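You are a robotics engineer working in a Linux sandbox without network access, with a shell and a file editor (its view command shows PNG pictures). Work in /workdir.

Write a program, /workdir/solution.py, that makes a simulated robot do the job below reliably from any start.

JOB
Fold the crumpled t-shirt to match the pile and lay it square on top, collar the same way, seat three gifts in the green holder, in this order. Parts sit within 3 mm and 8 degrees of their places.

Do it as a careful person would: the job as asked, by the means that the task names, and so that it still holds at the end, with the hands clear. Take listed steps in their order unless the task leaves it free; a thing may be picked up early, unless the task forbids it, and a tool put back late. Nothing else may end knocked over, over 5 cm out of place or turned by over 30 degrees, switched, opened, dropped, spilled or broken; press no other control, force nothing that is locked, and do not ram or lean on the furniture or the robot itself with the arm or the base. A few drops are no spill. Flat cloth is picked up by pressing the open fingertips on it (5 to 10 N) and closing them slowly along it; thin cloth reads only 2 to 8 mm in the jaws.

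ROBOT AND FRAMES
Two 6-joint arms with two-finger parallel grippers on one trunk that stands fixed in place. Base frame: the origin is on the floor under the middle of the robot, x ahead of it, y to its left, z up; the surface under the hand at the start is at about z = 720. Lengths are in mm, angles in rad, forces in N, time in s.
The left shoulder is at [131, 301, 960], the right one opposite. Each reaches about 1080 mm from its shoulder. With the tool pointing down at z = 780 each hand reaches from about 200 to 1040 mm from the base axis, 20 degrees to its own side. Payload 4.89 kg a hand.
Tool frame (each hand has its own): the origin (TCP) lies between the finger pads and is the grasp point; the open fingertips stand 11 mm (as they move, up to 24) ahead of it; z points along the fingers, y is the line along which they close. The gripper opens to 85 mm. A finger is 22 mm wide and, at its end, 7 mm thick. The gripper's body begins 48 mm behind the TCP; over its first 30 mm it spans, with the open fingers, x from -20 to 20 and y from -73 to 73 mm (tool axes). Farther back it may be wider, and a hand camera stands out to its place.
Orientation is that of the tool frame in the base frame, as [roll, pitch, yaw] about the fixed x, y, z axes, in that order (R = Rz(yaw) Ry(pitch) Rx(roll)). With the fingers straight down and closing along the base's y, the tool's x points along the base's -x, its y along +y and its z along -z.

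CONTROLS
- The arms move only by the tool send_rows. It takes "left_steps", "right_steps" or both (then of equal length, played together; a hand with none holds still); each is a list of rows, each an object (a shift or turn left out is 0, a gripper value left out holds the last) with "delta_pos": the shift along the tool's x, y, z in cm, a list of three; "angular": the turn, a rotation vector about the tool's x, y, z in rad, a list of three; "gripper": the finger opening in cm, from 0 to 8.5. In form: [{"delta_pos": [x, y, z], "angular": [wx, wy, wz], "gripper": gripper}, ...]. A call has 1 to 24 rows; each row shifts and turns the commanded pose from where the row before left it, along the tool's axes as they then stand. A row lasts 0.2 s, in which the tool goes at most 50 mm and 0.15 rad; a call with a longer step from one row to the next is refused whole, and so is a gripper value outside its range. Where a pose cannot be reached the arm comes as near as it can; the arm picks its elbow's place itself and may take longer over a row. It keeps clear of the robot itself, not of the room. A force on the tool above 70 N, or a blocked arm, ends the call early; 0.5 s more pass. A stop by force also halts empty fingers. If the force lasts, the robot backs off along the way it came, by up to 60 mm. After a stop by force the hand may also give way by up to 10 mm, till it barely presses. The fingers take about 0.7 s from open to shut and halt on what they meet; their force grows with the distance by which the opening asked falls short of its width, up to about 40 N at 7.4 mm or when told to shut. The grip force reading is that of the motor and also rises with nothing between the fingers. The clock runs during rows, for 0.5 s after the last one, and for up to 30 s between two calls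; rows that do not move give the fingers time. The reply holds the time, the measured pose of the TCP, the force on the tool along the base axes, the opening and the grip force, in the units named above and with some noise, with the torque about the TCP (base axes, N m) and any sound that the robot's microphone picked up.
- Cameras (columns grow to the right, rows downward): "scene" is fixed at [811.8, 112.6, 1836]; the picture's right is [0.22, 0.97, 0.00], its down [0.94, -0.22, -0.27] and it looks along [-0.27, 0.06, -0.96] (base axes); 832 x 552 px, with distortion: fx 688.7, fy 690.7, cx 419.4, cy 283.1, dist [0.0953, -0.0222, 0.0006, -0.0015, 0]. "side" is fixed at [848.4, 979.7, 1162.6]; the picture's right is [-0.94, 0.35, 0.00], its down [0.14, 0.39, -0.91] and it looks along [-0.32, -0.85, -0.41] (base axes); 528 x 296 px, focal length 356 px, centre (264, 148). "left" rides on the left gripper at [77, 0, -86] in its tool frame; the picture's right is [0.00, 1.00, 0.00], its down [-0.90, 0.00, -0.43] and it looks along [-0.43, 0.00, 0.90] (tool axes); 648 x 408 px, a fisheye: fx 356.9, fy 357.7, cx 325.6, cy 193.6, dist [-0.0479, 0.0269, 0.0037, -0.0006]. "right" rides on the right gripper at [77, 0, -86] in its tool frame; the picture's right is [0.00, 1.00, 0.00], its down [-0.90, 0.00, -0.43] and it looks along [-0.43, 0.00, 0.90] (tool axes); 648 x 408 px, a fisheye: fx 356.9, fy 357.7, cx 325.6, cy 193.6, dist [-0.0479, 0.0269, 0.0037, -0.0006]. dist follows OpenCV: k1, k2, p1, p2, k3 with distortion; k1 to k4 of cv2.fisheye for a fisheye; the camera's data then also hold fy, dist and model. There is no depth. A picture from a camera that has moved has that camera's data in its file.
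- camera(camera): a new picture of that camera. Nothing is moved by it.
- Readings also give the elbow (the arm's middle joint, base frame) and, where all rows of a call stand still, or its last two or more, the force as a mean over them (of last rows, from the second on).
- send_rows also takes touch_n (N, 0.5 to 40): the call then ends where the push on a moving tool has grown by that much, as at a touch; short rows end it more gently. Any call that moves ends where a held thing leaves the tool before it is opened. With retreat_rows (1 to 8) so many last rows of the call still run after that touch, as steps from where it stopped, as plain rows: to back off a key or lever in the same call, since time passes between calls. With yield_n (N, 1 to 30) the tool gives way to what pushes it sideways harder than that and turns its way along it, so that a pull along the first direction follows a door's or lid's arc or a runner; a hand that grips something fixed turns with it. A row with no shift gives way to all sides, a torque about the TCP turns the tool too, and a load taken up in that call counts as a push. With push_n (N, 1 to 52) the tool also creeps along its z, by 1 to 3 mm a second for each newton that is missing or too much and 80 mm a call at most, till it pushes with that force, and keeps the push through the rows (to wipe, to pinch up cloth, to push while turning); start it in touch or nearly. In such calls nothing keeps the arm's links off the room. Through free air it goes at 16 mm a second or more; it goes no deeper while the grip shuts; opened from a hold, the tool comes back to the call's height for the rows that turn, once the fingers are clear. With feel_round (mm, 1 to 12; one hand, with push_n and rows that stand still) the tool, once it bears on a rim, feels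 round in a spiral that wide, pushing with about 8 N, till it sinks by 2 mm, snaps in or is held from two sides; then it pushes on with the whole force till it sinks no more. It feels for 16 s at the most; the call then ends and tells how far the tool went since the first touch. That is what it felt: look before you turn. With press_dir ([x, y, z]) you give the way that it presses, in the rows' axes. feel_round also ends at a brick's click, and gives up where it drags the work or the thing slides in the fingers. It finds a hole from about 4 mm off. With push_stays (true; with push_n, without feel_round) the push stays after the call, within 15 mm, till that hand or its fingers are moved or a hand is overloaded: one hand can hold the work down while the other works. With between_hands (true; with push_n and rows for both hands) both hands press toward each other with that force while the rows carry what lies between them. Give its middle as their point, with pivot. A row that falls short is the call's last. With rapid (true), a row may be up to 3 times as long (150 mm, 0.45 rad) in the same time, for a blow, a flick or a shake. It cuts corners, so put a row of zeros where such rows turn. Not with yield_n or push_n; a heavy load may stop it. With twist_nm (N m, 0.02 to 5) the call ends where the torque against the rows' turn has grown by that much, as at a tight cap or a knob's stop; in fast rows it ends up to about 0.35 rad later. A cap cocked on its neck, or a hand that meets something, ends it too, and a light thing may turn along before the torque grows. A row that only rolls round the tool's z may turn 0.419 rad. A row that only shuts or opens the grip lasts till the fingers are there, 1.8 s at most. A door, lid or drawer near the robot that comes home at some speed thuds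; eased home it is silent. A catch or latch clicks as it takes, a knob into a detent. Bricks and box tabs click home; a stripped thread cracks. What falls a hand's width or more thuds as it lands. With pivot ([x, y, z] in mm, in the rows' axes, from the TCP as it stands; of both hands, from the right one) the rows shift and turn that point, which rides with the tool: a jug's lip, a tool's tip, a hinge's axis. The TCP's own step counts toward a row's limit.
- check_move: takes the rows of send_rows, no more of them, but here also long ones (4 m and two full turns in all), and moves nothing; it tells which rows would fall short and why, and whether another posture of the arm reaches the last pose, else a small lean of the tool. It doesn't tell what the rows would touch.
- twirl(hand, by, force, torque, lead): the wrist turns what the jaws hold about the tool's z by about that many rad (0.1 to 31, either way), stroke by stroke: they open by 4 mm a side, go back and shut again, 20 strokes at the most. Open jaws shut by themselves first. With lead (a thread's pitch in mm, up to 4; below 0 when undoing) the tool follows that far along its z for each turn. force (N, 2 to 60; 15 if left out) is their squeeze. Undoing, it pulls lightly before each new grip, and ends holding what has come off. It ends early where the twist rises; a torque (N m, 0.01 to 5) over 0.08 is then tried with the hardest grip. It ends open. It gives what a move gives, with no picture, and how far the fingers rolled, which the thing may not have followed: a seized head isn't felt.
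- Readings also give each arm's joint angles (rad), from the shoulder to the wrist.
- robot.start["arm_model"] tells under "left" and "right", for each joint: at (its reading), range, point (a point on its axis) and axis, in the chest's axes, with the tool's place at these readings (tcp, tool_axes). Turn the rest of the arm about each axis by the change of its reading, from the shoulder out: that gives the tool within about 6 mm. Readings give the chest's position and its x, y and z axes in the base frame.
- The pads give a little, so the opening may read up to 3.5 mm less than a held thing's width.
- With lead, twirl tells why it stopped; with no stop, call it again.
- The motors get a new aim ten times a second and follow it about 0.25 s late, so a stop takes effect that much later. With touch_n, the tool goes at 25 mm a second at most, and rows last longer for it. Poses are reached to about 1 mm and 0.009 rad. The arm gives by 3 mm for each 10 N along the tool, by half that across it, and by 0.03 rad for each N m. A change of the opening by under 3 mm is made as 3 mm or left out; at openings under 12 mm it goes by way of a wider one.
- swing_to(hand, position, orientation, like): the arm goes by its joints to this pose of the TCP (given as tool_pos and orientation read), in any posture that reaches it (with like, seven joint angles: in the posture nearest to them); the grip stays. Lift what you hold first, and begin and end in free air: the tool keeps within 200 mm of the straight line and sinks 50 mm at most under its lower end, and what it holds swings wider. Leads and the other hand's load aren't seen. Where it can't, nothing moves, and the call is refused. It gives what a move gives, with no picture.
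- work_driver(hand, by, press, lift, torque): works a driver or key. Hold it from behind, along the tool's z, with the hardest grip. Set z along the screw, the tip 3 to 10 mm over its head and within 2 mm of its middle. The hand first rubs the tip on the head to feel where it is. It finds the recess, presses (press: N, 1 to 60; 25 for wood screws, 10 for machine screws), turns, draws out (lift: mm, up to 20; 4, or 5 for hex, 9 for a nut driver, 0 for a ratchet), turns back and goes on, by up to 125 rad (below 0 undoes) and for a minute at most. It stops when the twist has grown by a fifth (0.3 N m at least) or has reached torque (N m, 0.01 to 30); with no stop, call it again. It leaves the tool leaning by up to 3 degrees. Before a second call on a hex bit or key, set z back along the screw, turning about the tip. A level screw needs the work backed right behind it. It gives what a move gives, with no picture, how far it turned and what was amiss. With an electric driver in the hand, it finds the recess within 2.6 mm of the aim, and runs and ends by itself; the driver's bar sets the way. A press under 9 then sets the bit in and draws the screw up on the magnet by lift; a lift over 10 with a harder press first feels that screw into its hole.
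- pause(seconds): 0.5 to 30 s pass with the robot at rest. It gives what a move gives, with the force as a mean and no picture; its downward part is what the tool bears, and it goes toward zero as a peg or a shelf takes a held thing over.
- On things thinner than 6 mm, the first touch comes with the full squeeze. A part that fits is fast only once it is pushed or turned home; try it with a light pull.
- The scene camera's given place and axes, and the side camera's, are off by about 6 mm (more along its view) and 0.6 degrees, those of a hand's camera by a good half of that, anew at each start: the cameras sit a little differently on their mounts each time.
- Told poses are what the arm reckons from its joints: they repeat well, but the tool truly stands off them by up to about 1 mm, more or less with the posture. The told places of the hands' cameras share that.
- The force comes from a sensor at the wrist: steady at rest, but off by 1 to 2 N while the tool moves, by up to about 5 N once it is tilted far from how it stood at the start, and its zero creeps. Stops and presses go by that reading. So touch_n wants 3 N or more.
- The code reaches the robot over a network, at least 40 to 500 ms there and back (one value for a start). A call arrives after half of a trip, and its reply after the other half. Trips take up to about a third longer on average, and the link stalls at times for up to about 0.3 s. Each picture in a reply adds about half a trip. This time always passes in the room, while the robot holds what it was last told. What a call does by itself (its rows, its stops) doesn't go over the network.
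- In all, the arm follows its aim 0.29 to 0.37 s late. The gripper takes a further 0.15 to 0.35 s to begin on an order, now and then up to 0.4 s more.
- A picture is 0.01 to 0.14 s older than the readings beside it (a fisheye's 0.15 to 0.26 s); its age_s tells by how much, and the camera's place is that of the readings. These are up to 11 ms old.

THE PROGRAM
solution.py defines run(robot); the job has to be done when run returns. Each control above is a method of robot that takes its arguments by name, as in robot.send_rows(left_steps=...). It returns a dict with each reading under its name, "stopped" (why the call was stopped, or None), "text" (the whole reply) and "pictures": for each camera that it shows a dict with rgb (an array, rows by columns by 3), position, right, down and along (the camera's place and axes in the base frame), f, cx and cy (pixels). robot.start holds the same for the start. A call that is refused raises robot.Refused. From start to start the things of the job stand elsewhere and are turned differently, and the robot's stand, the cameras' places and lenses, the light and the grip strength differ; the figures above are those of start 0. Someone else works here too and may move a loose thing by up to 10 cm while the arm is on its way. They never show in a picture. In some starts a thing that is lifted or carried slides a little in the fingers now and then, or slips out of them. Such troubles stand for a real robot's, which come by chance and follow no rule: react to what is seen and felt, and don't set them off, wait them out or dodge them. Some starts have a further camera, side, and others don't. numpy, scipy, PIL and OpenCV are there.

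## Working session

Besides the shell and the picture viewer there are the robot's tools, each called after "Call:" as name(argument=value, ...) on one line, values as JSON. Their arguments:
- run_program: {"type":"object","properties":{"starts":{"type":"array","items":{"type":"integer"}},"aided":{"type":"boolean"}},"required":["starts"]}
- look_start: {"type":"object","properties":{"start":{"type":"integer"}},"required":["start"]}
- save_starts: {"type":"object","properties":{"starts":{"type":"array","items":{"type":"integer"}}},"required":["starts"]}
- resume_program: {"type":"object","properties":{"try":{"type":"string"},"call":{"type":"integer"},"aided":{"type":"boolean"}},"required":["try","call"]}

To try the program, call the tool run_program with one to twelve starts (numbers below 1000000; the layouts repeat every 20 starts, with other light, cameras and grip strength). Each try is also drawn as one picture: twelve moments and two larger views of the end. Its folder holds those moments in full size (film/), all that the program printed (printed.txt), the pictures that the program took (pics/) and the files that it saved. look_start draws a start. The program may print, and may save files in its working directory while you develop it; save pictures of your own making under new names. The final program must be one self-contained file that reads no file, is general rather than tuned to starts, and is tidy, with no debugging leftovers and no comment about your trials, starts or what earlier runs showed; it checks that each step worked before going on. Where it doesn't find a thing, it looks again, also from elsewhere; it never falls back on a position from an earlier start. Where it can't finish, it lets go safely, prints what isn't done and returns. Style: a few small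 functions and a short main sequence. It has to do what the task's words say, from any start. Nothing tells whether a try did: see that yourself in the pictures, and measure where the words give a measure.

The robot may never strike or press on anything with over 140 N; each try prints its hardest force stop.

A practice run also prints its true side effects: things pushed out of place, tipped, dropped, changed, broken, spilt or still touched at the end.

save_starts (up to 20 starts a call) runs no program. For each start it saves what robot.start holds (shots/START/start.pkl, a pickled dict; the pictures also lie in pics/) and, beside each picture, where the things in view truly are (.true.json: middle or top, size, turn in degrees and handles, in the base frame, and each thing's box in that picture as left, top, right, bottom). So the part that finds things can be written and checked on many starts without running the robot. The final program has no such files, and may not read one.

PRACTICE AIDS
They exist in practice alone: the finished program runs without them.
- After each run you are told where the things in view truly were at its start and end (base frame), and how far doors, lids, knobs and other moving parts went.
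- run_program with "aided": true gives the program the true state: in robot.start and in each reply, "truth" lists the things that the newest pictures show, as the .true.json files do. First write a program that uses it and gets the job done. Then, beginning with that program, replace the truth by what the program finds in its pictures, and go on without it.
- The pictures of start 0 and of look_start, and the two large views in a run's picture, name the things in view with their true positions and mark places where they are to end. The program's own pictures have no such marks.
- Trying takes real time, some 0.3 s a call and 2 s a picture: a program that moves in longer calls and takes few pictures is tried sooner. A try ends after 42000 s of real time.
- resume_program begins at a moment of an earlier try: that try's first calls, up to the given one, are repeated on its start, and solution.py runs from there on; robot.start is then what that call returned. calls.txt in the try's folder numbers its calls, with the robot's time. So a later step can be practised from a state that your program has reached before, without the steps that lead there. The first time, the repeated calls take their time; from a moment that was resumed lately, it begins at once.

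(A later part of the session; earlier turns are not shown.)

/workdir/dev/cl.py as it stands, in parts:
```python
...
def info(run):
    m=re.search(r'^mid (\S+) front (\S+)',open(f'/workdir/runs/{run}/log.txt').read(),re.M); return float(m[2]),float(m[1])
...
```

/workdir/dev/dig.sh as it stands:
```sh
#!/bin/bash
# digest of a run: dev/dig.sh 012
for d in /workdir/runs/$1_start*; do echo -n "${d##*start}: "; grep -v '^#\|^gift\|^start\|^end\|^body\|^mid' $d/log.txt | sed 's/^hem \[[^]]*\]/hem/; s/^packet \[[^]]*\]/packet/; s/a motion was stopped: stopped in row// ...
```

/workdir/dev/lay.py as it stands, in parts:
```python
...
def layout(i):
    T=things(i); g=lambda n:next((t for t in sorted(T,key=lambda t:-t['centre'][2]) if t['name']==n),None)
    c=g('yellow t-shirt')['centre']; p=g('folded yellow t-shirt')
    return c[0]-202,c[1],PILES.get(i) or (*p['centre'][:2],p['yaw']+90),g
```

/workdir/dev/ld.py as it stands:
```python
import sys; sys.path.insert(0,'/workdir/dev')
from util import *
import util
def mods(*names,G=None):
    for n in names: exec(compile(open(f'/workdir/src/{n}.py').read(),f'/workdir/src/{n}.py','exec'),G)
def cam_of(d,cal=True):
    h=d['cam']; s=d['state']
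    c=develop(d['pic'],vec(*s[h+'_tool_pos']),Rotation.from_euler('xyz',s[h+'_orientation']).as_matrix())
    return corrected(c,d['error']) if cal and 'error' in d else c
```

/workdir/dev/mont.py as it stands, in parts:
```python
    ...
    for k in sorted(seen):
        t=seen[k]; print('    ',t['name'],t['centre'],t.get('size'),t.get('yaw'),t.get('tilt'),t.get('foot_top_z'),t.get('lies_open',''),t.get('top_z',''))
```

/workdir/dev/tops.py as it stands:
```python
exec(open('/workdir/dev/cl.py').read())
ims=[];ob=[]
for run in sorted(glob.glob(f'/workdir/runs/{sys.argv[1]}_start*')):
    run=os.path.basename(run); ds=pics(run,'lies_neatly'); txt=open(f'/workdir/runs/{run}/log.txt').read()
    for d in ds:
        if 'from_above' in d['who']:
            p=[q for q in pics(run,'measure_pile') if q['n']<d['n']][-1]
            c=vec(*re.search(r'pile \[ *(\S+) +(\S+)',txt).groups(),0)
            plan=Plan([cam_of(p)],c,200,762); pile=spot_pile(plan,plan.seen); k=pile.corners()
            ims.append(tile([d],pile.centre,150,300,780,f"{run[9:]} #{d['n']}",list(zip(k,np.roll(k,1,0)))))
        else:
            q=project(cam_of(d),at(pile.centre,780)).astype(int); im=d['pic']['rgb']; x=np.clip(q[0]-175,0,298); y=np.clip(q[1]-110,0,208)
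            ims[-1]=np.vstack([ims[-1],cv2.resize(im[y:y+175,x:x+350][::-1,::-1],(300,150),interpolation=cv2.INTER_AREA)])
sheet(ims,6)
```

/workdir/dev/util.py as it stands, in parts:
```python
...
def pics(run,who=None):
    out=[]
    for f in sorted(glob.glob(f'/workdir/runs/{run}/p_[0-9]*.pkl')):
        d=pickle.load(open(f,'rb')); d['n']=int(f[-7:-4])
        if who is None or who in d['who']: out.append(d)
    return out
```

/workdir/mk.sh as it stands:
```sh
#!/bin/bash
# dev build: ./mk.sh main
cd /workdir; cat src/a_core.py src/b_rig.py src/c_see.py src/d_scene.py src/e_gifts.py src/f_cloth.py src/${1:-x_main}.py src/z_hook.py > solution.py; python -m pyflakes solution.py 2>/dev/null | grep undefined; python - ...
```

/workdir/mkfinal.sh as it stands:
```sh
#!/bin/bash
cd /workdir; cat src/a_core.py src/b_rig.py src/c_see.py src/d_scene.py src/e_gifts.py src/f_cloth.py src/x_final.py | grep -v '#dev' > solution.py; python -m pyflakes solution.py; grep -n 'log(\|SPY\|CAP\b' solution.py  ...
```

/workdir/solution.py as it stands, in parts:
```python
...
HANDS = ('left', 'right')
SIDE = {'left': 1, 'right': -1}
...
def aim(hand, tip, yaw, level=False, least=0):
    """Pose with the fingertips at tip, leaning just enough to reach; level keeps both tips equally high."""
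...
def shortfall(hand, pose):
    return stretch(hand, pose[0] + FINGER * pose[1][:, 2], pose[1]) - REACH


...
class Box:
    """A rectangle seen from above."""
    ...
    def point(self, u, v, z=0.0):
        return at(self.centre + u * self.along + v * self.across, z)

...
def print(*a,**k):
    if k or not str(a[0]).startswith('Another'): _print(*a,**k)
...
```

```bash
cd /workdir; cat > dev/names.py <<'E'
import ast,builtins,sys
t=ast.parse(open('/workdir/solution.py').read())
defs=set(dir(builtins)); uses={}
for n in ast.walk(t):
    if isinstance(n,(ast.FunctionDef,ast.ClassDef)): defs.add(n.name)
    elif isinstance(n,ast.arg): defs.add(n.arg)
    elif isinstance(n,ast.alias): defs.add(n.asname or n.name)
    elif isinstance(n,ast.ExceptHandler) and n.name: defs.add(n.name)
    elif isinstance(n,ast.Name):
        if isinstance(n.ctx,ast.Store): defs.add(n.id)
        else: uses[n.id]=1
    elif isinstance(n,ast.Attribute): uses[n.attr]=0 if n.attr not in uses else uses[n.attr]
print('undefined',[u for u,k in uses.items() if k and u not in defs])
print('unused',[n.name for n in ast.walk(t) if isinstance(n,(ast.FunctionDef,ast.ClassDef)) and n.name not in uses and not n.name.startswith('__')])
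E
sed -i 's/python -m pyflakes solution.py 2>\/dev\/null | grep undefined/python dev\/names.py/' mk.sh; sed -i 's/python -m pyflakes solution.py/python dev\/names.py/' mkfinal.sh; ./mkfinal.sh; ./mk.sh x_final
python - <<'E'
exec(open('/workdir/dev/ld.py').read()); mods('a_core','b_rig','c_see','d_scene','e_gifts','f_cloth',G=globals())
import lay
for i in (11,17,7,19,1,16):
    x0,yc,p,g=lay.layout(i); pile=Box(p[:2],p[2],229,189); half=64; hang=202; near=25-227/2
    def held(box, u, z, tilt=0.0, curl=1,k=0.8):
        v, w = half * np.cos(tilt) - curl, half * np.sin(tilt)
        return {h: (box.point(u - 8 * curl, k * hang * np.sin(tilt) + SIDE[h] * v, z - SIDE[h] * w), box.yaw - (90 - 20 * curl) * SIDE[h]) for h in HANDS}
    print(i,p,[(round(np.degrees(t)),round(shortfall('left',aim('left',*held(pile,106,980,t)['left']))),round(shortfall('left',aim('left',*held(pile,106,964,t)['left'])))) for t in (0,.15,.25,.315,.4)], 'mid',round(shortfall('left',aim('left',*held(pile,near+45,810,.06,0)['left']))),'end',round(shortfall('left',aim('left',*held(pile,near,784,0,0)['left']))))
E
grep "stack/" runs/012_start151/log.txt | head -9 | cut -c1-200
```

```text
undefined []
unused ['run']
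1015 solution.py
undefined []
unused []
11 (788.0, -445.0, 1.0) [(0, 53, 52), (9, 36, 36), (14, 26, 25), (18, 19, 19), (23, 12, 12)] mid -1 end 0
17 (757, -454, -3) [(0, 45, 45), (9, 29, 29), (14, 19, 19), (18, 13, 13), (23, 6, 6)] mid -1 end 0
7 (854, -357, 10) [(0, 26, 26), (9, 8, 8), (14, 0, 0), (18, 0, -1), (23, 1, -1)] mid -3 end 0
19 (843, -361, 11) [(0, 18, 17), (9, 0, 0), (14, 0, 0), (18, 0, 1), (23, 0, 1)] mid -1 end 0
1 (694, -423, 5) [(0, 1, 1), (9, -1, 0), (14, 1, 1), (18, 0, 1), (23, -1, -1)] mid -1 end -4
16 (713.0, -445.0, 2.0) [(0, 0, 0), (9, -1, 0), (14, -1, 0), (18, 0, 1), (23, 0, 1)] mid -1 end -3
#101 do_shirt/stack/pinch T2188 c214.6  L[749 -6 781] F[0 0 0] w41.9 g0 R[763 -148 781] F[1 -0 -1] w42.5 g0
#102 do_shirt/stack/pinch T2240 c217.0  L[749 -5 751] F[-0 -0 3] w42.5 g0 R[763 -148 751] F[0 0 4] w42.8 g1
#103 do_shirt/stack/pinch T2313 c219.2  L[729 -5 752] F[2 0 8] w6.8 g36 R[743 -147 752] F[4 -0 7] w6.8 g36
#104 do_shirt/stack/carry T2452 c224.3  L[868 -299 1008] F[0 -2 4] w5.9 g36 R[887 -436 1057] F[-0 -0 -0] w6.5 g35
#106 do_shirt/stack/carry T2587 c229.0  L[687 -374 810] F[1 -1 3] w5.9 g36 R[690 -509 808] F[2 -1 3] w6.5 g36
#107 do_shirt/stack/release T2628 c230.5  L[688 -374 808] F[-0 -1 2] w23.9 g0 R[690 -508 807] F[0 -1 1] w23.6 g0
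#108 do_shirt/stack/release T2651 c232.4  L[652 -375 868] F[0 -1 1] w30.1 g0 R[654 -509 867] F[0 -1 0] w29.5 g0
#196 do_shirt/stack/pinch T4245 c433.2  L[746 -8 782] F[-1 -0 0] w41.6 g0 R[762 -150 781] F[0 -0 -0] w42.5 g0
#197 do_shirt/stack/pinch T4262 c435.6  L[746 -8 751] F[0 -0 4] w41.6 g0 R[764 -149 752] F[0 -0 4] w42.8 g1
```

Call:
run_program(starts=[264,265,269,270,272,275,276,278,271,277,279,261], aided=true)

```text
start 264: the program ran to its end; ended at 1214 s after 680 calls; force stops 0; side effects: none; picture: runs/015_start264/film.png
truly, at the start (base frame, mm): yellow t-shirt middle [757.0, 5.0, 742.0], its own corners (two of the hem, then the upper outer ends) [[706.0, -18.0, 723.0], [761.0, 11.0, 722.0], [790.0, -56.0, 721.0], [713.0, 121.0, 721.0]], the middle of its top edge [803.0, 41.0, 722.0], 22% lying open; toothbrush case middle [595.0, 351.0, 739.0], turned -89.0 degrees; toothpaste middle [684.0, 381.0, 742.0], turned 78.0 degrees; sticker roll middle [569.0, -279.0, 739.0], turned 18.0 degrees; t-shirt board middle [758.0, -326.0, 724.0], turned -81.0 degrees; folded yellow t-shirt middle [806.0, -322.0, 759.0], turned -80.0 degrees; folded yellow t-shirt middle [805.0, -312.0, 738.0], turned -83.0 degrees; gift board middle [740.0, 372.0, 724.0], turned -90.0 degrees
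truly, at the end (base frame, mm): yellow t-shirt middle [798.0, -325.0, 784.0], its own corners (two of the hem, then the upper outer ends) [[860.0, -284.0, 782.0], [877.0, -347.0, 781.0], [877.0, -360.0, 784.0], [831.0, -273.0, 784.0]], the middle of its top edge [914.0, -301.0, 771.0], 27% lying open; toothbrush case middle [851.0, 372.0, 744.0], turned -90.0 degrees; toothpaste middle [793.0, 404.0, 747.0], turned 90.0 degrees; sticker roll middle [792.0, 310.0, 752.0], turned -75.0 degrees; gift board middle [740.0, 372.0, 724.0], turned -90.0 degrees; t-shirt board middle [758.0, -326.0, 724.0], turned -81.0 degrees; folded yellow t-shirt middle [806.0, -322.0, 759.0], turned -80.0 degrees
truly, parts that move: sliding glass door slides from 0 (shut) to 1150 (open) mm: 1150 at the start, 1150 to 1150 on the way, 1150 at the end
Not done: the sticker roll is not in its pocket

start 265: the program ran to its end; ended at 350 s after 194 calls; force stops 0; side effects: none; picture: runs/015_start265/film.png
truly, at the start (base frame, mm): yellow t-shirt middle [657.0, 105.0, 742.0], its own corners (two of the hem, then the upper outer ends) [[606.0, 82.0, 723.0], [661.0, 111.0, 722.0], [690.0, 44.0, 721.0], [613.0, 221.0, 721.0]], the middle of its top edge [703.0, 141.0, 722.0], 22% lying open; toothbrush case middle [476.0, 464.0, 737.0], turned -117.0 degrees; toothpaste middle [595.0, 472.0, 742.0], turned -90.0 degrees; sticker roll middle [602.0, -194.0, 741.0], turned 124.0 degrees; gift board middle [640.0, 472.0, 724.0], turned -90.0 degrees; gift holder middle [720.0, 472.0, 735.0], turned -90.0 degrees; t-shirt board middle [753.0, -224.0, 724.0], turned -89.0 degrees; folded yellow t-shirt middle [800.0, -226.0, 759.0], turned -88.0 degrees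; folded yellow t-shirt middle [799.0, -222.0, 738.0], turned -90.0 degrees
truly, at the end (base frame, mm): yellow t-shirt middle [789.0, -227.0, 784.0], its own corners (two of the hem, then the upper outer ends) [[855.0, -211.0, 777.0], [867.0, -274.0, 777.0], [853.0, -290.0, 785.0], [842.0, -177.0, 787.0]], the middle of its top edge [905.0, -226.0, 771.0], 28% lying open; toothbrush case middle [749.0, 471.0, 744.0], turned -90.0 degrees; toothpaste middle [691.0, 504.0, 747.0], turned -90.0 degrees; sticker roll middle [692.0, 411.0, 746.0], turned 36.0 degrees; gift board middle [640.0, 472.0, 724.0], turned -90.0 degrees; gift holder middle [720.0, 471.0, 735.0], turned -90.0 degrees
truly, parts that move: sliding glass door slides from 0 (shut) to 1150 (open) mm: 1150 at the start, 1150 to 1150 on the way, 1150 at the end

start 269: the program ran to its end; ended at 425 s after 213 calls; force stops 0; side effects: none; picture: runs/015_start269/film.png
truly, at the start (base frame, mm): yellow t-shirt middle [707.0, -45.0, 742.0], its own corners (two of the hem, then the upper outer ends) [[656.0, -68.0, 723.0], [711.0, -39.0, 722.0], [740.0, -106.0, 721.0], [663.0, 71.0, 721.0]], the middle of its top edge [752.0, -9.0, 722.0], 22% lying open; toothbrush case middle [558.0, 394.0, 739.0], turned -12.0 degrees; toothpaste middle [668.0, 365.0, 742.0], turned 88.0 degrees; sticker roll middle [598.0, -293.0, 741.0], turned 2.0 degrees; gift board middle [690.0, 322.0, 724.0], turned -90.0 degrees; t-shirt board middle [741.0, -323.0, 724.0], turned -88.0 degrees; folded yellow t-shirt middle [789.0, -324.0, 759.0], turned -87.0 degrees; folded yellow t-shirt middle [788.0, -320.0, 738.0], turned -90.0 degrees; gift holder middle [770.0, 322.0, 735.0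], turned -90.0 degrees
truly, at the end (base frame, mm): yellow t-shirt middle [782.0, -323.0, 786.0], its own corners (two of the hem, then the upper outer ends) [[839.0, -304.0, 774.0], [850.0, -367.0, 778.0], [863.0, -329.0, 773.0], [846.0, -345.0, 795.0]], the middle of its top edge [898.0, -301.0, 771.0], 26% lying open; toothbrush case middle [796.0, 317.0, 744.0], turned -86.0 degrees; toothpaste middle [736.0, 345.0, 747.0], turned 94.0 degrees; sticker roll middle [743.0, 253.0, 746.0], turned 7.0 degrees; gift board middle [687.0, 309.0, 724.0], turned -86.0 degrees
truly, parts that move: sliding glass door slides from 0 (shut) to 1150 (open) mm: 1150 at the start, 1150 to 1150 on the way, 1150 at the end

start 270: the program ran to its end; ended at 376 s after 204 calls; force stops 0; side effects: none; picture: runs/015_start270/film.png
truly, at the start (base frame, mm): yellow t-shirt middle [707.0, 105.0, 742.0], its own corners (two of the hem, then the upper outer ends) [[656.0, 82.0, 723.0], [711.0, 111.0, 722.0], [740.0, 44.0, 721.0], [663.0, 221.0, 721.0]], the middle of its top edge [753.0, 141.0, 722.0], 22% lying open; toothbrush case middle [580.0, 472.0, 739.0], turned -90.0 degrees; toothpaste middle [645.0, 472.0, 742.0], turned -90.0 degrees; sticker roll middle [550.0, -320.0, 739.0], turned 128.0 degrees; gift board middle [690.0, 472.0, 724.0], turned -90.0 degrees; gift holder middle [770.0, 472.0, 735.0], turned -90.0 degrees; folded yellow t-shirt middle [779.0, -245.0, 759.0], turned -91.0 degrees; t-shirt board middle [731.0, -240.0, 724.0], turned -92.0 degrees; folded yellow t-shirt middle [777.0, -244.0, 738.0], turned -94.0 degrees
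truly, at the end (base frame, mm): yellow t-shirt middle [773.0, -250.0, 785.0], its own corners (two of the hem, then the upper outer ends) [[835.0, -238.0, 777.0], [843.0, -276.0, 774.0], [823.0, -319.0, 790.0], [834.0, -226.0, 781.0]], the middle of its top edge [887.0, -260.0, 774.0], 26% lying open; toothbrush case middle [800.0, 472.0, 744.0], turned -90.0 degrees; toothpaste middle [742.0, 504.0, 747.0], turned -90.0 degrees; sticker roll middle [742.0, 412.0, 746.0], turned 135.0 degrees; gift board middle [690.0, 472.0, 724.0], turned -90.0 degrees; gift holder middle [770.0, 472.0, 735.0], turned -90.0 degrees
truly, parts that move: sliding glass door slides from 0 (shut) to 1150 (open) mm: 1150 at the start, 1150 to 1150 on the way, 1150 at the end

start 272: the program ran to its end; ended at 460 s after 220 calls; force stops 0; side effects: none; picture: runs/015_start272/film.png
truly, at the start (base frame, mm): yellow t-shirt middle [757.0, 106.0, 742.0], its own corners (two of the hem, then the upper outer ends) [[706.0, 83.0, 723.0], [761.0, 112.0, 722.0], [790.0, 44.0, 721.0], [713.0, 221.0, 721.0]], the middle of its top edge [802.0, 141.0, 722.0], 22% lying open; toothbrush case middle [605.0, 418.0, 739.0], turned 103.0 degrees; toothpaste middle [695.0, 472.0, 742.0], turned -90.0 degrees; sticker roll middle [589.0, -148.0, 741.0], turned -167.0 degrees; gift board middle [740.0, 472.0, 724.0], turned -90.0 degrees; t-shirt board middle [748.0, -229.0, 724.0], turned -87.0 degrees; folded yellow t-shirt middle [796.0, -229.0, 759.0], turned -85.0 degrees; gift holder middle [820.0, 472.0, 735.0], turned -90.0 degrees; folded yellow t-shirt middle [797.0, -223.0, 738.0], turned -88.0 degrees
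truly, at the end (base frame, mm): yellow t-shirt middle [787.0, -232.0, 785.0], its own corners (two of the hem, then the upper outer ends) [[858.0, -205.0, 774.0], [848.0, -304.0, 778.0], [829.0, -290.0, 790.0], [854.0, -180.0, 780.0]], the middle of its top edge [907.0, -237.0, 771.0], 27% lying open; toothbrush case middle [850.0, 473.0, 744.0], turned 90.0 degrees; toothpaste middle [792.0, 505.0, 747.0], turned -90.0 degrees; sticker roll middle [792.0, 413.0, 746.0], turned 38.0 degrees; gift board middle [740.0, 472.0, 724.0], turned -90.0 degrees
truly, parts that move: sliding glass door slides from 0 (shut) to 1150 (open) mm: 1150 at the start, 1150 to 1150 on the way, 1150 at the end

start 275: the program ran to its end; ended at 401 s after 216 calls; force stops 0; side effects: none; picture: runs/015_start275/film.png
truly, at the start (base frame, mm): yellow t-shirt middle [757.0, 6.0, 742.0], its own corners (two of the hem, then the upper outer ends) [[706.0, -17.0, 723.0], [761.0, 12.0, 722.0], [790.0, -56.0, 721.0], [713.0, 121.0, 721.0]], the middle of its top edge [802.0, 41.0, 722.0], 22% lying open; toothbrush case middle [602.0, 399.0, 739.0], turned -139.0 degrees; toothpaste middle [695.0, 372.0, 742.0], turned -90.0 degrees; sticker roll middle [609.0, -427.0, 741.0], turned -153.0 degrees; gift board middle [740.0, 372.0, 724.0], turned -90.0 degrees; gift holder middle [820.0, 372.0, 735.0], turned -90.0 degrees; t-shirt board middle [755.0, -319.0, 724.0], turned -83.0 degrees; folded yellow t-shirt middle [803.0, -317.0, 759.0], turned -82.0 degrees; folded yellow t-shirt middle [803.0, -309.0, 738.0], turned -85.0 degrees
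truly, at the end (base frame, mm): yellow t-shirt middle [793.0, -316.0, 785.0], its own corners (two of the hem, then the upper outer ends) [[868.0, -288.0, 783.0], [880.0, -348.0, 775.0], [848.0, -326.0, 793.0], [856.0, -276.0, 782.0]], the middle of its top edge [900.0, -301.0, 771.0], 26% lying open; toothbrush case middle [849.0, 371.0, 744.0], turned 90.0 degrees; toothpaste middle [791.0, 404.0, 747.0], turned -90.0 degrees; sticker roll middle [791.0, 312.0, 746.0], turned -154.0 degrees; gift board middle [740.0, 372.0, 724.0], turned -90.0 degrees
truly, parts that move: sliding glass door slides from 0 (shut) to 1150 (open) mm: 1150 at the start, 1150 to 1150 on the way, 1150 at the end

start 276: the program ran to its end; ended at 405 s after 226 calls; force stops 0; side effects: none; picture: runs/015_start276/film.png
truly, at the start (base frame, mm): yellow t-shirt middle [657.0, -95.0, 742.0], its own corners (two of the hem, then the upper outer ends) [[606.0, -118.0, 723.0], [661.0, -89.0, 722.0], [689.0, -156.0, 721.0], [613.0, 21.0, 721.0]], the middle of its top edge [702.0, -59.0, 722.0], 22% lying open; toothbrush case middle [514.0, 253.0, 739.0], turned 89.0 degrees; toothpaste middle [596.0, 303.0, 742.0], turned 116.0 degrees; sticker roll middle [502.0, -349.0, 741.0], turned 119.0 degrees; gift board middle [640.0, 272.0, 724.0], turned -90.0 degrees; gift holder middle [720.0, 272.0, 735.0], turned -90.0 degrees; folded yellow t-shirt middle [713.0, -445.0, 759.0], turned -88.0 degrees; folded yellow t-shirt middle [712.0, -441.0, 738.0], turned -90.0 degrees; t-shirt board middle [665.0, -443.0, 724.0], turned -89.0 degrees
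truly, at the end (base frame, mm): yellow t-shirt middle [697.0, -442.0, 785.0], its own corners (two of the hem, then the upper outer ends) [[751.0, -422.0, 787.0], [761.0, -459.0, 772.0], [771.0, -500.0, 771.0], [759.0, -399.0, 781.0]], the middle of its top edge [815.0, -421.0, 771.0], 26% lying open; toothbrush case middle [750.0, 271.0, 744.0], turned 90.0 degrees; toothpaste middle [692.0, 303.0, 747.0], turned 90.0 degrees; sticker roll middle [692.0, 211.0, 746.0], turned -149.0 degrees; t-shirt board middle [665.0, -443.0, 724.0], turned -89.0 degrees; folded yellow t-shirt middle [713.0, -445.0, 759.0], turned -88.0 degrees; folded yellow t-shirt middle [712.0, -441.0, 738.0], turned -90.0 degrees
truly, parts that move: sliding glass door slides from 0 (shut) to 1150 (open) mm: 1150 at the start, 1150 to 1150 on the way, 1150 at the end

start 278: the program ran to its end; ended at 401 s after 220 calls; force stops 0; side effects: none; picture: runs/015_start278/film.png
truly, at the start (base frame, mm): yellow t-shirt middle [757.0, 55.0, 742.0], its own corners (two of the hem, then the upper outer ends) [[706.0, 32.0, 723.0], [761.0, 61.0, 722.0], [790.0, -6.0, 721.0], [713.0, 171.0, 721.0]], the middle of its top edge [803.0, 91.0, 722.0], 22% lying open; toothbrush case middle [574.0, 349.0, 736.0], turned -102.0 degrees; toothpaste middle [695.0, 422.0, 742.0], turned -90.0 degrees; sticker roll middle [621.0, -225.0, 741.0], turned 163.0 degrees; gift board middle [740.0, 422.0, 724.0], turned -90.0 degrees; gift holder middle [820.0, 422.0, 735.0], turned -90.0 degrees
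truly, at the end (base frame, mm): yellow t-shirt middle [814.0, -284.0, 784.0], its own corners (two of the hem, then the upper outer ends) [[867.0, -258.0, 774.0], [881.0, -341.0, 778.0], [881.0, -296.0, 771.0], [882.0, -251.0, 770.0]], the middle of its top edge [934.0, -263.0, 771.0], 27% lying open; toothbrush case middle [850.0, 421.0, 744.0], turned -90.0 degrees; toothpaste middle [791.0, 454.0, 747.0], turned -90.0 degrees; sticker roll middle [792.0, 360.0, 746.0], turned 76.0 degrees; gift board middle [740.0, 422.0, 724.0], turned -90.0 degrees
truly, parts that move: sliding glass door slides from 0 (shut) to 1150 (open) mm: 1150 at the start, 1150 to 1150 on the way, 1150 at the end

start 271: the program ran to its end; ended at 685 s after 360 calls; force stops 0; side effects: none; picture: runs/015_start271/film.png
truly, at the start (base frame, mm): yellow t-shirt middle [757.0, -95.0, 742.0], its own corners (two of the hem, then the upper outer ends) [[706.0, -118.0, 723.0], [761.0, -89.0, 722.0], [789.0, -156.0, 721.0], [713.0, 21.0, 721.0]], the middle of its top edge [802.0, -59.0, 722.0], 22% lying open; toothbrush case middle [562.0, 295.0, 732.0], turned -93.0 degrees; toothpaste middle [695.0, 272.0, 742.0], turned -90.0 degrees; sticker roll middle [553.0, -352.0, 737.0], turned 41.0 degrees; gift board middle [740.0, 272.0, 724.0], turned -90.0 degrees; gift holder middle [820.0, 272.0, 735.0], turned -90.0 degrees; folded yellow t-shirt middle [788.0, -445.0, 759.0], turned -89.0 degrees; folded yellow t-shirt middle [786.0, -442.0, 738.0], turned -91.0 degrees; t-shirt board middle [740.0, -442.0, 724.0], turned -90.0 degrees
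truly, at the end (base frame, mm): yellow t-shirt middle [777.0, -438.0, 785.0], its own corners (two of the hem, then the upper outer ends) [[846.0, -388.0, 775.0], [828.0, -465.0, 779.0], [848.0, -458.0, 770.0], [833.0, -407.0, 774.0]], the middle of its top edge [899.0, -428.0, 771.0], 27% lying open; toothbrush case middle [850.0, 272.0, 744.0], turned -90.0 degrees; toothpaste middle [792.0, 306.0, 747.0], turned -90.0 degrees; sticker roll middle [791.0, 212.0, 746.0], turned 44.0 degrees; folded yellow t-shirt middle [788.0, -445.0, 759.0], turned -89.0 degrees; t-shirt board middle [740.0, -442.0, 724.0], turned -90.0 degrees; folded yellow t-shirt middle [786.0, -442.0, 738.0], turned -91.0 degrees
truly, parts that move: sliding glass door slides from 0 (shut) to 1150 (open) mm: 1150 at the start, 1150 to 1150 on the way, 1150 at the end

start 277: the program ran to its end; ended at 501 s after 224 calls; force stops 0; side effects: none; picture: runs/015_start277/film.png
truly, at the start (base frame, mm): yellow t-shirt middle [657.0, -95.0, 742.0], its own corners (two of the hem, then the upper outer ends) [[606.0, -118.0, 723.0], [661.0, -89.0, 722.0], [689.0, -156.0, 721.0], [613.0, 21.0, 721.0]], the middle of its top edge [702.0, -59.0, 722.0], 22% lying open; toothbrush case middle [530.0, 272.0, 739.0], turned -90.0 degrees; toothpaste middle [595.0, 272.0, 742.0], turned -90.0 degrees; sticker roll middle [563.0, -315.0, 737.0], turned -159.0 degrees; gift board middle [640.0, 272.0, 724.0], turned -90.0 degrees; gift holder middle [720.0, 272.0, 735.0], turned -90.0 degrees
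truly, at the end (base frame, mm): yellow t-shirt middle [747.0, -446.0, 785.0], its own corners (two of the hem, then the upper outer ends) [[808.0, -421.0, 778.0], [793.0, -467.0, 772.0], [810.0, -458.0, 771.0], [818.0, -406.0, 773.0]], the middle of its top edge [869.0, -451.0, 771.0], 27% lying open; toothbrush case middle [750.0, 272.0, 744.0], turned -90.0 degrees; toothpaste middle [692.0, 304.0, 747.0], turned -90.0 degrees; sticker roll middle [691.0, 212.0, 746.0], turned -75.0 degrees
truly, parts that move: sliding glass door slides from 0 (shut) to 1150 (open) mm: 1150 at the start, 1150 to 1150 on the way, 1150 at the end

start 279: the program ran to its end; ended at 388 s after 212 calls; force stops 0; side effects: none; picture: runs/015_start279/film.png
truly, at the start (base frame, mm): yellow t-shirt middle [757.0, -95.0, 742.0], its own corners (two of the hem, then the upper outer ends) [[706.0, -118.0, 723.0], [761.0, -89.0, 722.0], [789.0, -156.0, 721.0], [713.0, 21.0, 721.0]], the middle of its top edge [802.0, -59.0, 722.0], 22% lying open; toothbrush case middle [596.0, 292.0, 739.0], turned -47.0 degrees; toothpaste middle [695.0, 272.0, 742.0], turned -90.0 degrees; sticker roll middle [642.0, -380.0, 741.0], turned 49.0 degrees; gift board middle [740.0, 272.0, 724.0], turned -90.0 degrees; gift holder middle [820.0, 272.0, 735.0], turned -90.0 degrees
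truly, at the end (base frame, mm): yellow t-shirt middle [840.0, -357.0, 785.0], its own corners (two of the hem, then the upper outer ends) [[875.0, -324.0, 778.0], [903.0, -401.0, 776.0], [926.0, -373.0, 771.0], [865.0, -269.0, 789.0]], the middle of its top edge [967.0, -340.0, 771.0], 29% lying open; toothbrush case middle [860.0, 277.0, 744.0], turned -90.0 degrees; toothpaste middle [802.0, 309.0, 747.0], turned -89.0 degrees; sticker roll middle [803.0, 216.0, 746.0], turned 46.0 degrees
truly, parts that move: sliding glass door slides from 0 (shut) to 1150 (open) mm: 1150 at the start, 1150 to 1150 on the way, 1150 at the end

start 261: the program ran to its end; ended at 363 s after 191 calls; force stops 0; side effects: none; picture: runs/015_start261/film.png
truly, at the start (base frame, mm): yellow t-shirt middle [657.0, -95.0, 742.0], its own corners (two of the hem, then the upper outer ends) [[606.0, -118.0, 723.0], [661.0, -89.0, 722.0], [689.0, -156.0, 721.0], [613.0, 21.0, 721.0]], the middle of its top edge [702.0, -59.0, 722.0], 22% lying open; toothbrush case middle [494.0, 244.0, 739.0], turned -91.0 degrees; toothpaste middle [588.0, 321.0, 742.0], turned 13.0 degrees; sticker roll middle [489.0, -342.0, 741.0], turned -156.0 degrees; gift board middle [640.0, 272.0, 724.0], turned -90.0 degrees; gift holder middle [720.0, 272.0, 735.0], turned -90.0 degrees; folded yellow t-shirt middle [694.0, -423.0, 759.0], turned -85.0 degrees
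truly, at the end (base frame, mm): yellow t-shirt middle [689.0, -430.0, 784.0], its own corners (two of the hem, then the upper outer ends) [[759.0, -389.0, 775.0], [752.0, -465.0, 773.0], [740.0, -499.0, 777.0], [758.0, -417.0, 775.0]], the middle of its top edge [809.0, -422.0, 771.0], 28% lying open; toothbrush case middle [750.0, 272.0, 744.0], turned -90.0 degrees; toothpaste middle [693.0, 305.0, 747.0], turned -90.0 degrees; sticker roll middle [693.0, 211.0, 746.0], turned 113.0 degrees; folded yellow t-shirt middle [694.0, -423.0, 759.0], turned -85.0 degrees; t-shirt board middle [646.0, -423.0, 724.0], turned -86.0 degrees; folded yellow t-shirt middle [694.0, -416.0, 738.0], turned -87.0 degrees
truly, parts that move: sliding glass door slides from 0 (shut) to 1150 (open) mm: 1150 at the start, 1150 to 1150 on the way, 1150 at the end
```

```bash
cd /workdir; sed -i "s/\^mid'/^mid\\\\|^foot'/" dev/dig.sh; dev/dig.sh 015 700; python dev/tops.py 015
```

```text
261: span 406.5;hem 19.1 338.7 over 51.6;hem 1.3 307.1 over 6.8;hem 0.2 301.0 over 4.1;over {'left': 2, 'right': -13};hem hands 103.0;packet -1.7 223.8 171.0 0.9;far 117.9 tilt 0.0 hang 198.8 half 63.4;neat: over 14.7 logo 25.9 -7.9 2517;

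264: span 406.8;hem 1.3 317.1 over 38.8;MISS ['right', 'left'];hem -0.2 304.0 over 7.8;hem 1.0 289.0 over 2.2;over {'left': 0, 'right': -11};hem hands 95.1;packet 1.4 221.6 176.7 0.9;far 116.8 tilt 0.0 hang 196.6 half 62.9;neat: over 7.5 logo 19.1 1.4 2618;!!the toothbrush case was not gripped;!!the sticker roll was not found;!!the sticker roll is not in its pocket;

265: span 399.2;hem 2.4 306.3 over 35.4;hem -1.5 311.1 over 9.1;hem -1.7 304.1 over 6.3;over {'left': 1, 'right': -5};hem hands 109.4;packet -2.4 221.9 181.2 0.9;far 117.0 tilt 0.0 hang 196.9 half 68.0;neat: over 7.9 logo 14.3 -0.1 2500;

269: span 410.3;hem 6.4 225.4 over 16.4;hem -3.7 311.6 over 7.9;hem 0.4 296.0 over 2.0;over {'left': -8, 'right': -13};hem hands 97.0;packet 0.6 222.9 167.2 0.9;far 117.5 tilt 0.0 hang 197.9 half 59.3;neat: over 10.0 logo 24.9 7.7 2543;

270: span 401.8;hem 11.7 336.0 over 54.0;hem 3.6 314.6 over 6.7;hem -0.8 297.0 over 6.7;over {'left': 0, 'right': -14};hem hands 92.1;packet -1.7 223.1 171.8 0.9;far 117.6 tilt 0.0 hang 198.1 half 60.7;neat: over 7.1 logo 21.0 -12.9 2614;

271: span 406.5;hem 17.9 328.9 over 45.1;hem 0.5 315.0 over 3.7;hem -0.2 297.0 over 4.0;over {'left': 28, 'right': -12};over {'left': 8, 'right': -11};hem hands 112.9;packet -4.1 230.0 175.1 0.9;far 107.0 tilt 18.0 hang 205.0 half 66.4;neat: over 13.0 logo 19.2 16.7 2464;span 436.5;hem -16.9 230.0 over 9.5;hem -6.7 319.2 over 8.4;hem -0.8 303.0 over 4.7;over {'left': 0, 'right': -8};hem hands 105.0;packet -1.0 227.4 177.6 0.9;far 105.7 tilt 18.0 hang 202.4 half 64.2;neat: over 13.3 logo 25.4 10.9 2495;

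272: span 404.4;hem 10.0 340.2 over 63.6;hem 0.2 309.0 over 8.4;hem 1.0 296.0 over 3.2;over {'left': 8, 'right': -11};hem hands 103.1;packet -1.4 229.0 183.1 0.9;far 120.5 tilt 0.0 hang 204.0 half 67.5;neat: over 15.6 logo 22.3 -11.5 2488;!! 15 (left hand): SLIP;

275: span 411.1;hem 19.8 318.8 over 39.7;hem -1.3 305.1 over 10.6;hem -0.4 292.0 over 9.9;over {'left': 5, 'right': -16};hem hands 98.0;packet -2.0 219.8 169.0 0.9;far 115.9 tilt 0.0 hang 194.8 half 61.1;neat: over 7.8 logo 12.9 -2.4 2556;

276: span 409.1;hem 10.0 224.4 over 12.7;hem -1.1 305.1 over 5.2;hem -0.2 297.0 over 2.5;over {'left': 8, 'right': -11};hem hands 100.1;packet 0.0 224.0 181.0 0.9;far 118.0 tilt 0.0 hang 199.0 half 63.8;neat: over 9.2 logo 16.5 10.3 2588;

277: span 400.0;hem 6.7 318.2 over 37.2;hem 1.8 294.1 over 6.4;hem 0.4 294.0 over 4.9;over {'left': 2, 'right': -12};hem hands 99.0;packet -1.4 225.4 174.7 0.9;far 104.7 tilt 17.5 hang 200.4 half 65.2;neat: over 13.9 logo 28.3 5.1 2548;

278: span 400.4;hem 5.0 319.2 over 54.4;hem 1.1 314.1 over 5.3;hem 0.2 303.0 over 4.0;over {'left': -1, 'right': -14};hem hands 95.7;packet 0.0 232.0 172.0 0.9;far 122.0 tilt 0.0 hang 207.0 half 61.1;neat: over 9.9 logo 19.4 4.4 2551;

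279: span 423.9;hem 16.4 322.1 over 38.3;hem -3.7 275.6 over 6.9;hem 1.5 273.1 over 5.4;over {'left': 8, 'right': -6};hem hands 106.3;packet 1.8 227.3 189.2 0.9;far 105.6 tilt 5.2 hang 202.3 half 65.7;neat: over 11.3 logo 24.9 -8.0 2425;
```

View /workdir/view/a.png

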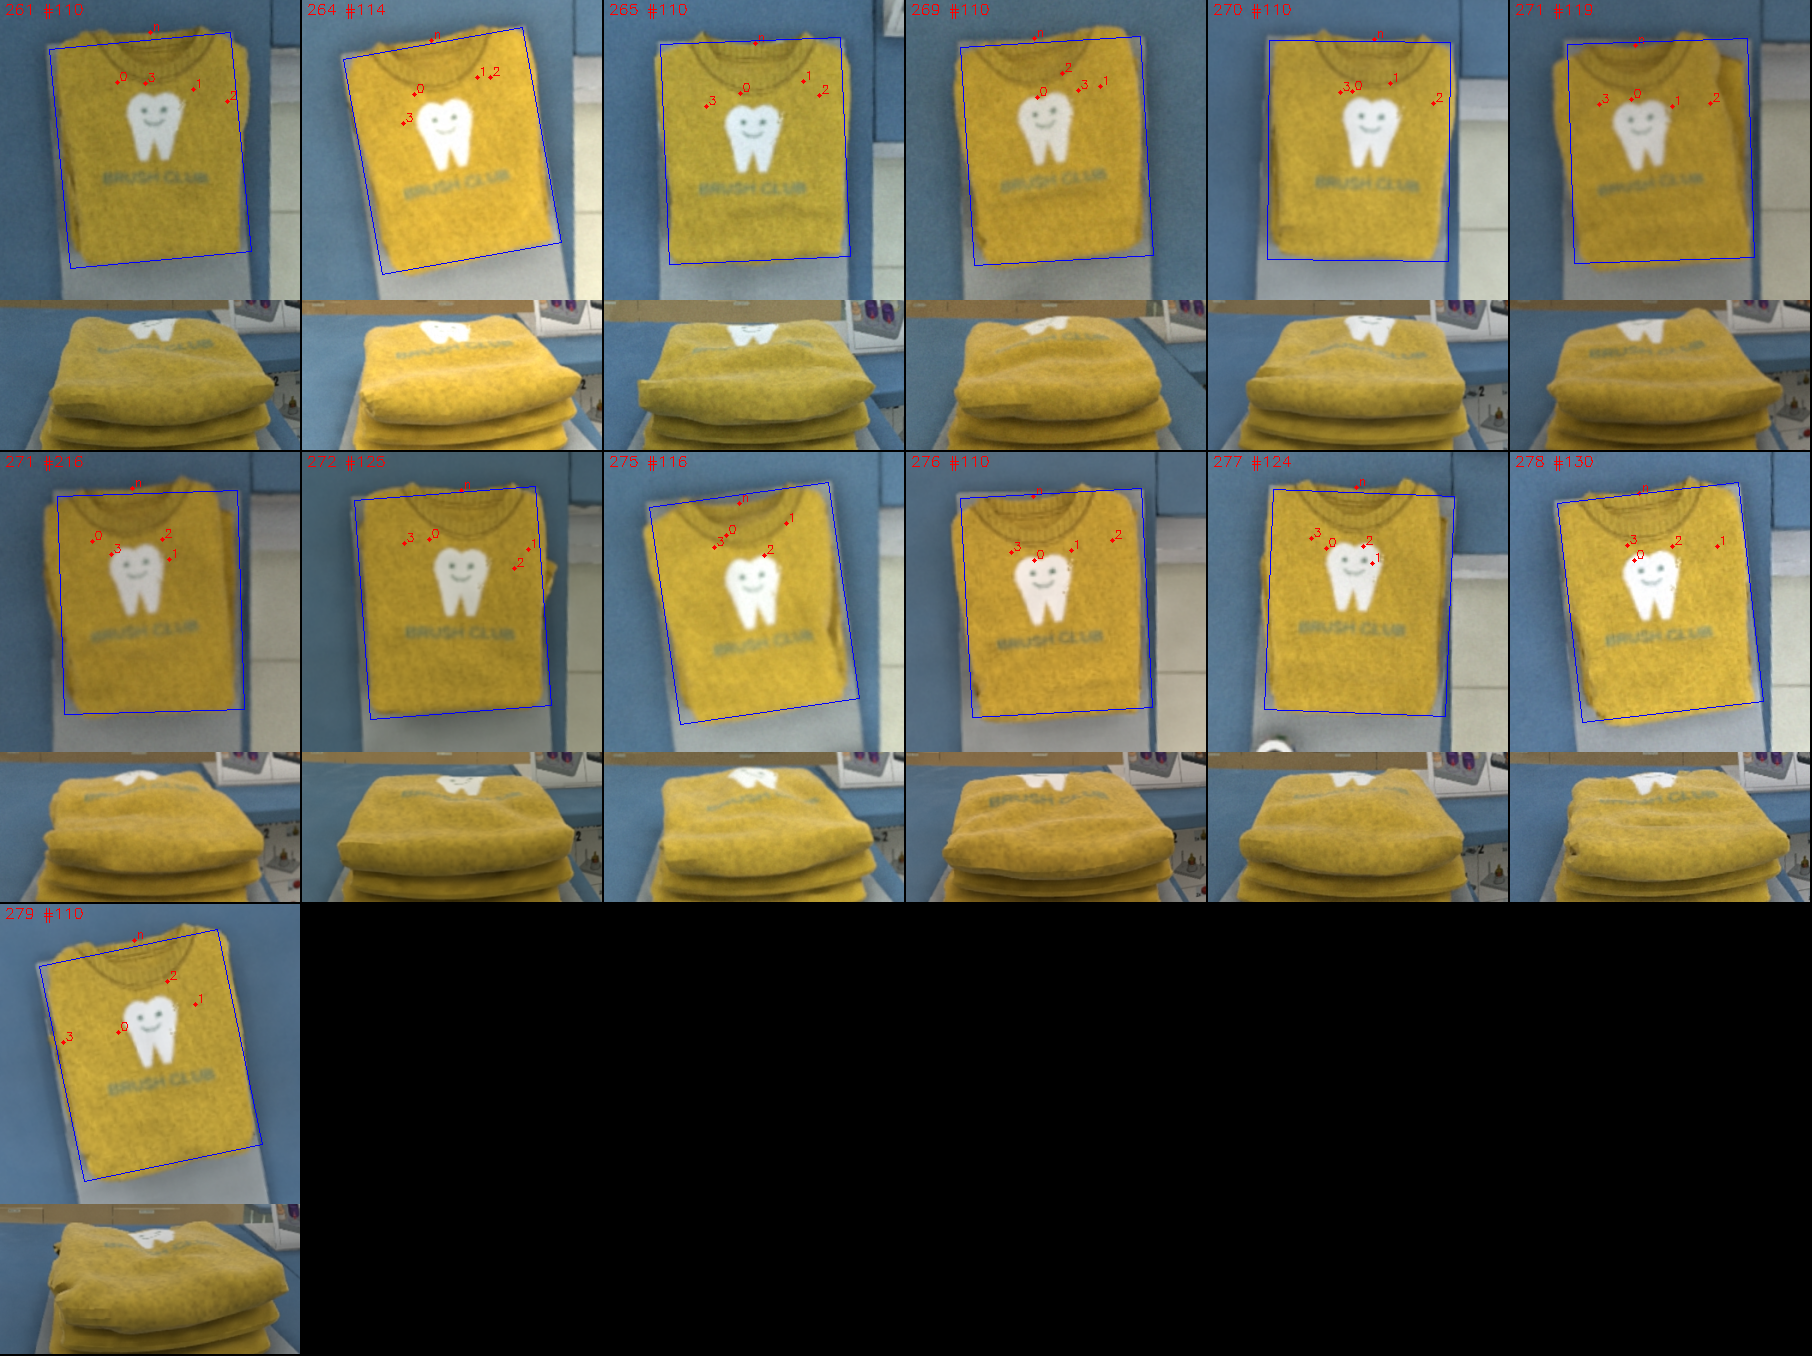

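```bash
cd /workdir; grep "^gift\|FAILED\|^foot\|/take \|lower\|tip_over\|let_go\|left the tool" runs/015_start264/log.txt | sed "s/'name': '[a-z ]*', //; s/'size': \[[^]]*\], //; s/'foot_top_z'//; s/seat\///; s/'centre': //; s/the force on the tool changed.*; the//" | cut -c1-210 | head -64
```

```text
gift toothbrush case [634.4 342.5   0. ] 80.2 147.3 19.8 False | pocket [850. 371.   0.] {[635.0, 344.0, 740.0], 'yaw': -100.0, 'tilt': 90, : [728.0, 752.0]}
#125 take T3066 c260.5  L[634 343 793] F[-0 -0 0] w38.5 g0
#126 take T3068 c262.6 stopped in row 6 (left hand):  c L[634 343 776] F[0 -0 -0] w38.5 g0
foot 752.2
#127 take T3069 c263.7  L[634 343 779] F[-1 0 -0] w38.5 g0
#128 take T3070 c265.2  L[634 343 779] F[-1 0 0] w17.2 g0
FAILED: the toothbrush case was not gripped
gift toothbrush case [634.2 342.5   0. ] 80.1 147.0 19.8 False | pocket [850.  370.8   0. ] {[635.0, 344.0, 740.0], 'yaw': -100.0, 'tilt': 90, : [728.0, 752.0]}
#141 take T3094 c288.6  L[634 343 792] F[-2 -1 0] w38.0 g0
#142 take T3097 c290.9 stopped in row 7 (left hand):  c L[634 343 773] F[-3 -0 4] w38.0 g0
foot 748.6
#143 take T3098 c292.1  L[634 342 775] F[-1 -0 0] w38.0 g0
#144 take T3100 c293.6  L[634 342 776] F[-0 -0 4] w17.2 g0
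FAILED: the toothbrush case was not gripped
gift toothbrush case [633.2 342.2   0. ] 80.3 147.2 19.8 False | pocket [849.9 371.    0. ] {[634.0, 344.0, 740.0], 'yaw': -100.0, 'tilt': 90, : [728.0, 752.0]}
#157 take T3124 c317.0  L[633 343 794] F[-1 0 0] w38.0 g0
#158 take T3126 c319.3 stopped in row 7 (left hand):  c L[634 342 772] F[-2 -0 3] w38.0 g0
foot 748.5
#159 take T3127 c320.5  L[633 343 775] F[-1 -1 0] w38.0 g0
#160 take T3129 c322.2  L[633 343 776] F[-1 -0 4] w16.9 g0
FAILED: the toothbrush case was not gripped
gift toothbrush case [633.  342.9   0. ] 80.3 147.3 19.7 False | pocket [849.5 370.6   0. ] {[633.0, 344.0, 740.0], 'yaw': -100.0, 'tilt': 90, : [728.0, 752.0]}
#173 take T3152 c345.6  L[633 343 793] F[-1 -0 1] w38.0 g0
#174 take T3154 c347.9 stopped in row 7 (left hand):  c L[633 343 773] F[-2 -0 2] w38.0 g0
foot 748.8
#175 take T3155 c349.0  L[633 343 775] F[-1 0 0] w38.0 g0
#176 take T3156 c350.7  L[634 343 776] F[-2 -0 4] w16.9 g0
FAILED: the toothbrush case was not gripped
gift toothbrush case [631.8 343.2   0. ] 80.3 147.1 19.7 False | pocket [849.9 371.    0. ] {[632.0, 344.0, 740.0], 'yaw': -100.0, 'tilt': 90, : [728.0, 752.0]}
#189 take T3178 c373.9  L[632 343 793] F[-1 0 0] w38.5 g0
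#190 take T3180 c376.2 stopped in row 7 (left hand):  c L[633 343 773] F[-1 -0 1] w38.5 g0
foot 748.6
#191 take T3182 c377.5  L[631 344 776] F[-0 0 1] w38.5 g0
#192 take T3183 c379.1  L[631 344 776] F[-1 -0 2] w17.2 g0
FAILED: the toothbrush case was not gripped
gift toothbrush case [630.8 342.9   0. ] 80.1 147.2 19.8 False | pocket [850. 371.   0.] {[631.0, 345.0, 740.0], 'yaw': -100.0, 'tilt': 90, : [728.0, 752.0]}
#205 take T3206 c402.3  L[631 342 793] F[-1 0 0] w38.0 g0
#206 take T3208 c404.6 stopped in row 7 (left hand):  c L[631 342 772] F[-1 0 0] w38.0 g0
foot 748.1
#207 take T3209 c405.8  L[630 343 776] F[-1 0 0] w38.0 g0
#208 take T3212 c408.3  L[631 343 776] F[-0 -0 3] w17.9 g0
#209 tip_over T3216 c412.4  L[635 30 766] F[-1 -1 1] w17.9 g0
#210 tip_over T3218 c415.3 stopped in row 10 (left hand):   L[636 31 747] F[0 -1 2] w17.9 g0
#211 tip_over T3221 c418.0  L[604 30 750] F[-1 -1 0] w22.9 g0
#212 tip_over T3222 c419.2  L[604 31 810] F[-1 -0 0] w22.9 g0
gift toothbrush case [629.8 343.2   0. ] 80.0 147.2 19.9 False | pocket [850.  370.6   0. ] {[630.0, 345.0, 740.0], 'yaw': -100.0, 'tilt': 90, : [728.0, 752.0]}
#221 take T3239 c435.7  L[630 344 793] F[-1 -0 1] w38.5 g0
#222 take T3242 c438.9 stopped in row 11 (left hand):   L[630 344 751] F[-1 -0 1] w38.5 g0
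foot 726.6
#223 take T3243 c440.0  L[630 343 764] F[-1 -0 0] w38.5 g0
#224 take T3245 c441.8  L[630 343 764] F[-1 -1 0] w22.1 g26
#225 tip_over T3251 c445.9  L[636 29 769] F[-1 -0 0] w22.1 g26
#226 tip_over T3255 c449.0 stopped in row 11 (left hand):   L[636 31 748] F[-0 -0 2] w22.1 g25
#227 tip_over T3258 c451.7  L[604 31 751] F[-1 -1 1] w26.8 g0
#228 tip_over T3259 c452.9  L[604 30 810] F[-1 -0 1] w26.8 g0
gift toothbrush case [648.2  32.2   0. ] 90.4 142.1 21.2 True | pocket [850.  370.7   0. ] {[649.0, 33.0, 731.0], 'yaw': -89.0, 'tilt': 0, : [720.0, 742.0]}
#239 take T3278 c472.0  L[648 32 793] F[-2 -1 1] w40.0 g0
#240 take T3280 c475.4  L[649 32 742] F[-2 -1 3] w40.0 g0
foot 718.4
#241 take T3281 c476.5  L[648 32 750] F[-1 -0 1] w40.0 g0
#242 take T3283 c478.9  L[648 32 751] F[-0 -1 1] w23.9 g25
#243 insert/lower T3288 c482.9  L[850 371 785] F[-1 -0 1] w23.9 g25
#244 insert/lower T3291 c485.5  L[850 371 767] F[-0 -0 1] w23.9 g25
#245 let_go T3293 c487.2  L[850 371 767] F[-0 0 1] w38.0 g0
```

```bash
cd /workdir; grep "^gift\|FAILED\|^foot\|/take \|lower\|tip_over\|let_go\|left the tool" runs/015_start264/log.txt | sed "s/'name': '[a-z ]*', //; s/'size': \[[^]]*\], //; s/'foot_top_z'//; s/seat\///; s/'centre': //; s/the force on the tool changed.*; the//" | cut -c1-210 | sed -n '65,120p'; python - <<'E'
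exec(open('/workdir/dev/cl.py').read())
last=None
for d in pics('015_start264',''):
    t=d['truth'].get('toothbrush case')
    if t and (t['centre'],t['tilt'])!=last and d['n']<125: print(d['n'],d['who'],t['centre'],t['yaw'],t['tilt']); last=(t['centre'],t['tilt'])
print(info('015_start264'))
E
```

```text
#246 let_go T3295 c489.1  L[850 371 832] F[-1 -1 0] w38.0 g0
gift toothbrush case [850. 371.   0.] 90.0 149.1 21.9 True | pocket [850.  370.7   0. ] {[851.0, 372.0, 744.0], 'yaw': -90.0, 'tilt': 0, : [733.0, 755.0]}
gift toothpaste [685.7 380.1   0. ] 79.5 99.8 22.6 True | pocket [792.  404.1   0. ] {[686.0, 380.0, 742.0], 'yaw': 80.0, 'tilt': 0, : [728.0, 756.0]}
#263 take T3324 c518.0  L[686 380 799] F[-1 -0 1] w46.0 g0
#264 take T3327 c521.5 stopped in row 12 (left hand):   L[685 380 750] F[-0 -0 1] w46.0 g0
foot 725.6
#265 take T3329 c522.6  L[686 380 758] F[-1 -1 0] w46.0 g0
#266 take T3332 c524.8  L[686 380 759] F[-0 -1 3] w29.6 g25
#267 insert/lower T3336 c527.6  L[791 405 784] F[-1 -0 1] w29.6 g25
#268 insert/lower T3339 c530.1  L[793 404 767] F[-1 0 1] w29.6 g25
#269 let_go T3342 c531.7  L[793 404 767] F[-1 -0 1] w44.5 g0
#270 let_go T3343 c533.6  L[793 404 832] F[-1 -1 -0] w44.5 g0
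gift toothpaste [792.5 404.2   0. ] 89.8 101.4 22.8 True | pocket [792. 404.   0.] {[793.0, 404.0, 747.0], 'yaw': 90.0, 'tilt': 0, : [733.0, 761.0]}
gift sticker roll [ 565.6 -280.4    0. ] 0 34.3 32.6 True | pocket [791.6 310.9   0. ] {[569.0, -279.0, 739.0], 'yaw': 18.0, 'tilt': 19, : [719.0, 758.0]}
#287 take T3369 c563.5  L[566 -281 796] F[-1 -0 1] w56.7 g0
#288 take T3374 c567.1 stopped in row 12 (left hand):   L[566 -281 748] F[-0 -0 2] w56.7 g0
foot 723.6
#289 take T3377 c568.2  L[565 -280 756] F[-2 -1 0] w56.7 g0
#290 take T3380 c570.4  L[565 -280 756] F[-1 0 0] w38.7 g21
#291 insert/lower T3385 c575.2  L[791 312 785] F[-1 -1 0] w38.7 g21
#292 insert/lower T3388 c577.7 stopped in row 9 (left hand):  c L[792 311 770] F[-1 -0 2] w38.7 g21
#293 let_go T3389 c579.5  L[792 311 770] F[-1 -0 1] w54.1 g0
#294 let_go T3390 c581.4  L[792 311 835] F[-1 -0 1] w54.1 g0
FAILED: the sticker roll was not found
FAILED: the sticker roll was not found
FAILED: the sticker roll was not found
FAILED: the sticker roll was not found
FAILED: the sticker roll was not found
FAILED: the sticker roll was not found
FAILED: the sticker roll was not found
FAILED: the sticker roll was not found
FAILED: the sticker roll was not found
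FAILED: the sticker roll was not found
FAILED: the sticker roll was not found
FAILED: the sticker roll was not found
FAILED: the sticker roll was not found
FAILED: the sticker roll was not found
FAILED: the sticker roll is not in its pocket
2 _b/overview [595.0, 351.0, 739.0] -89.0 0
63 do_shirt/fold_and_stack/open_out/lay_out/survey [635.0, 344.0, 740.0] -100.0 90
(536.0, 41.5)
```

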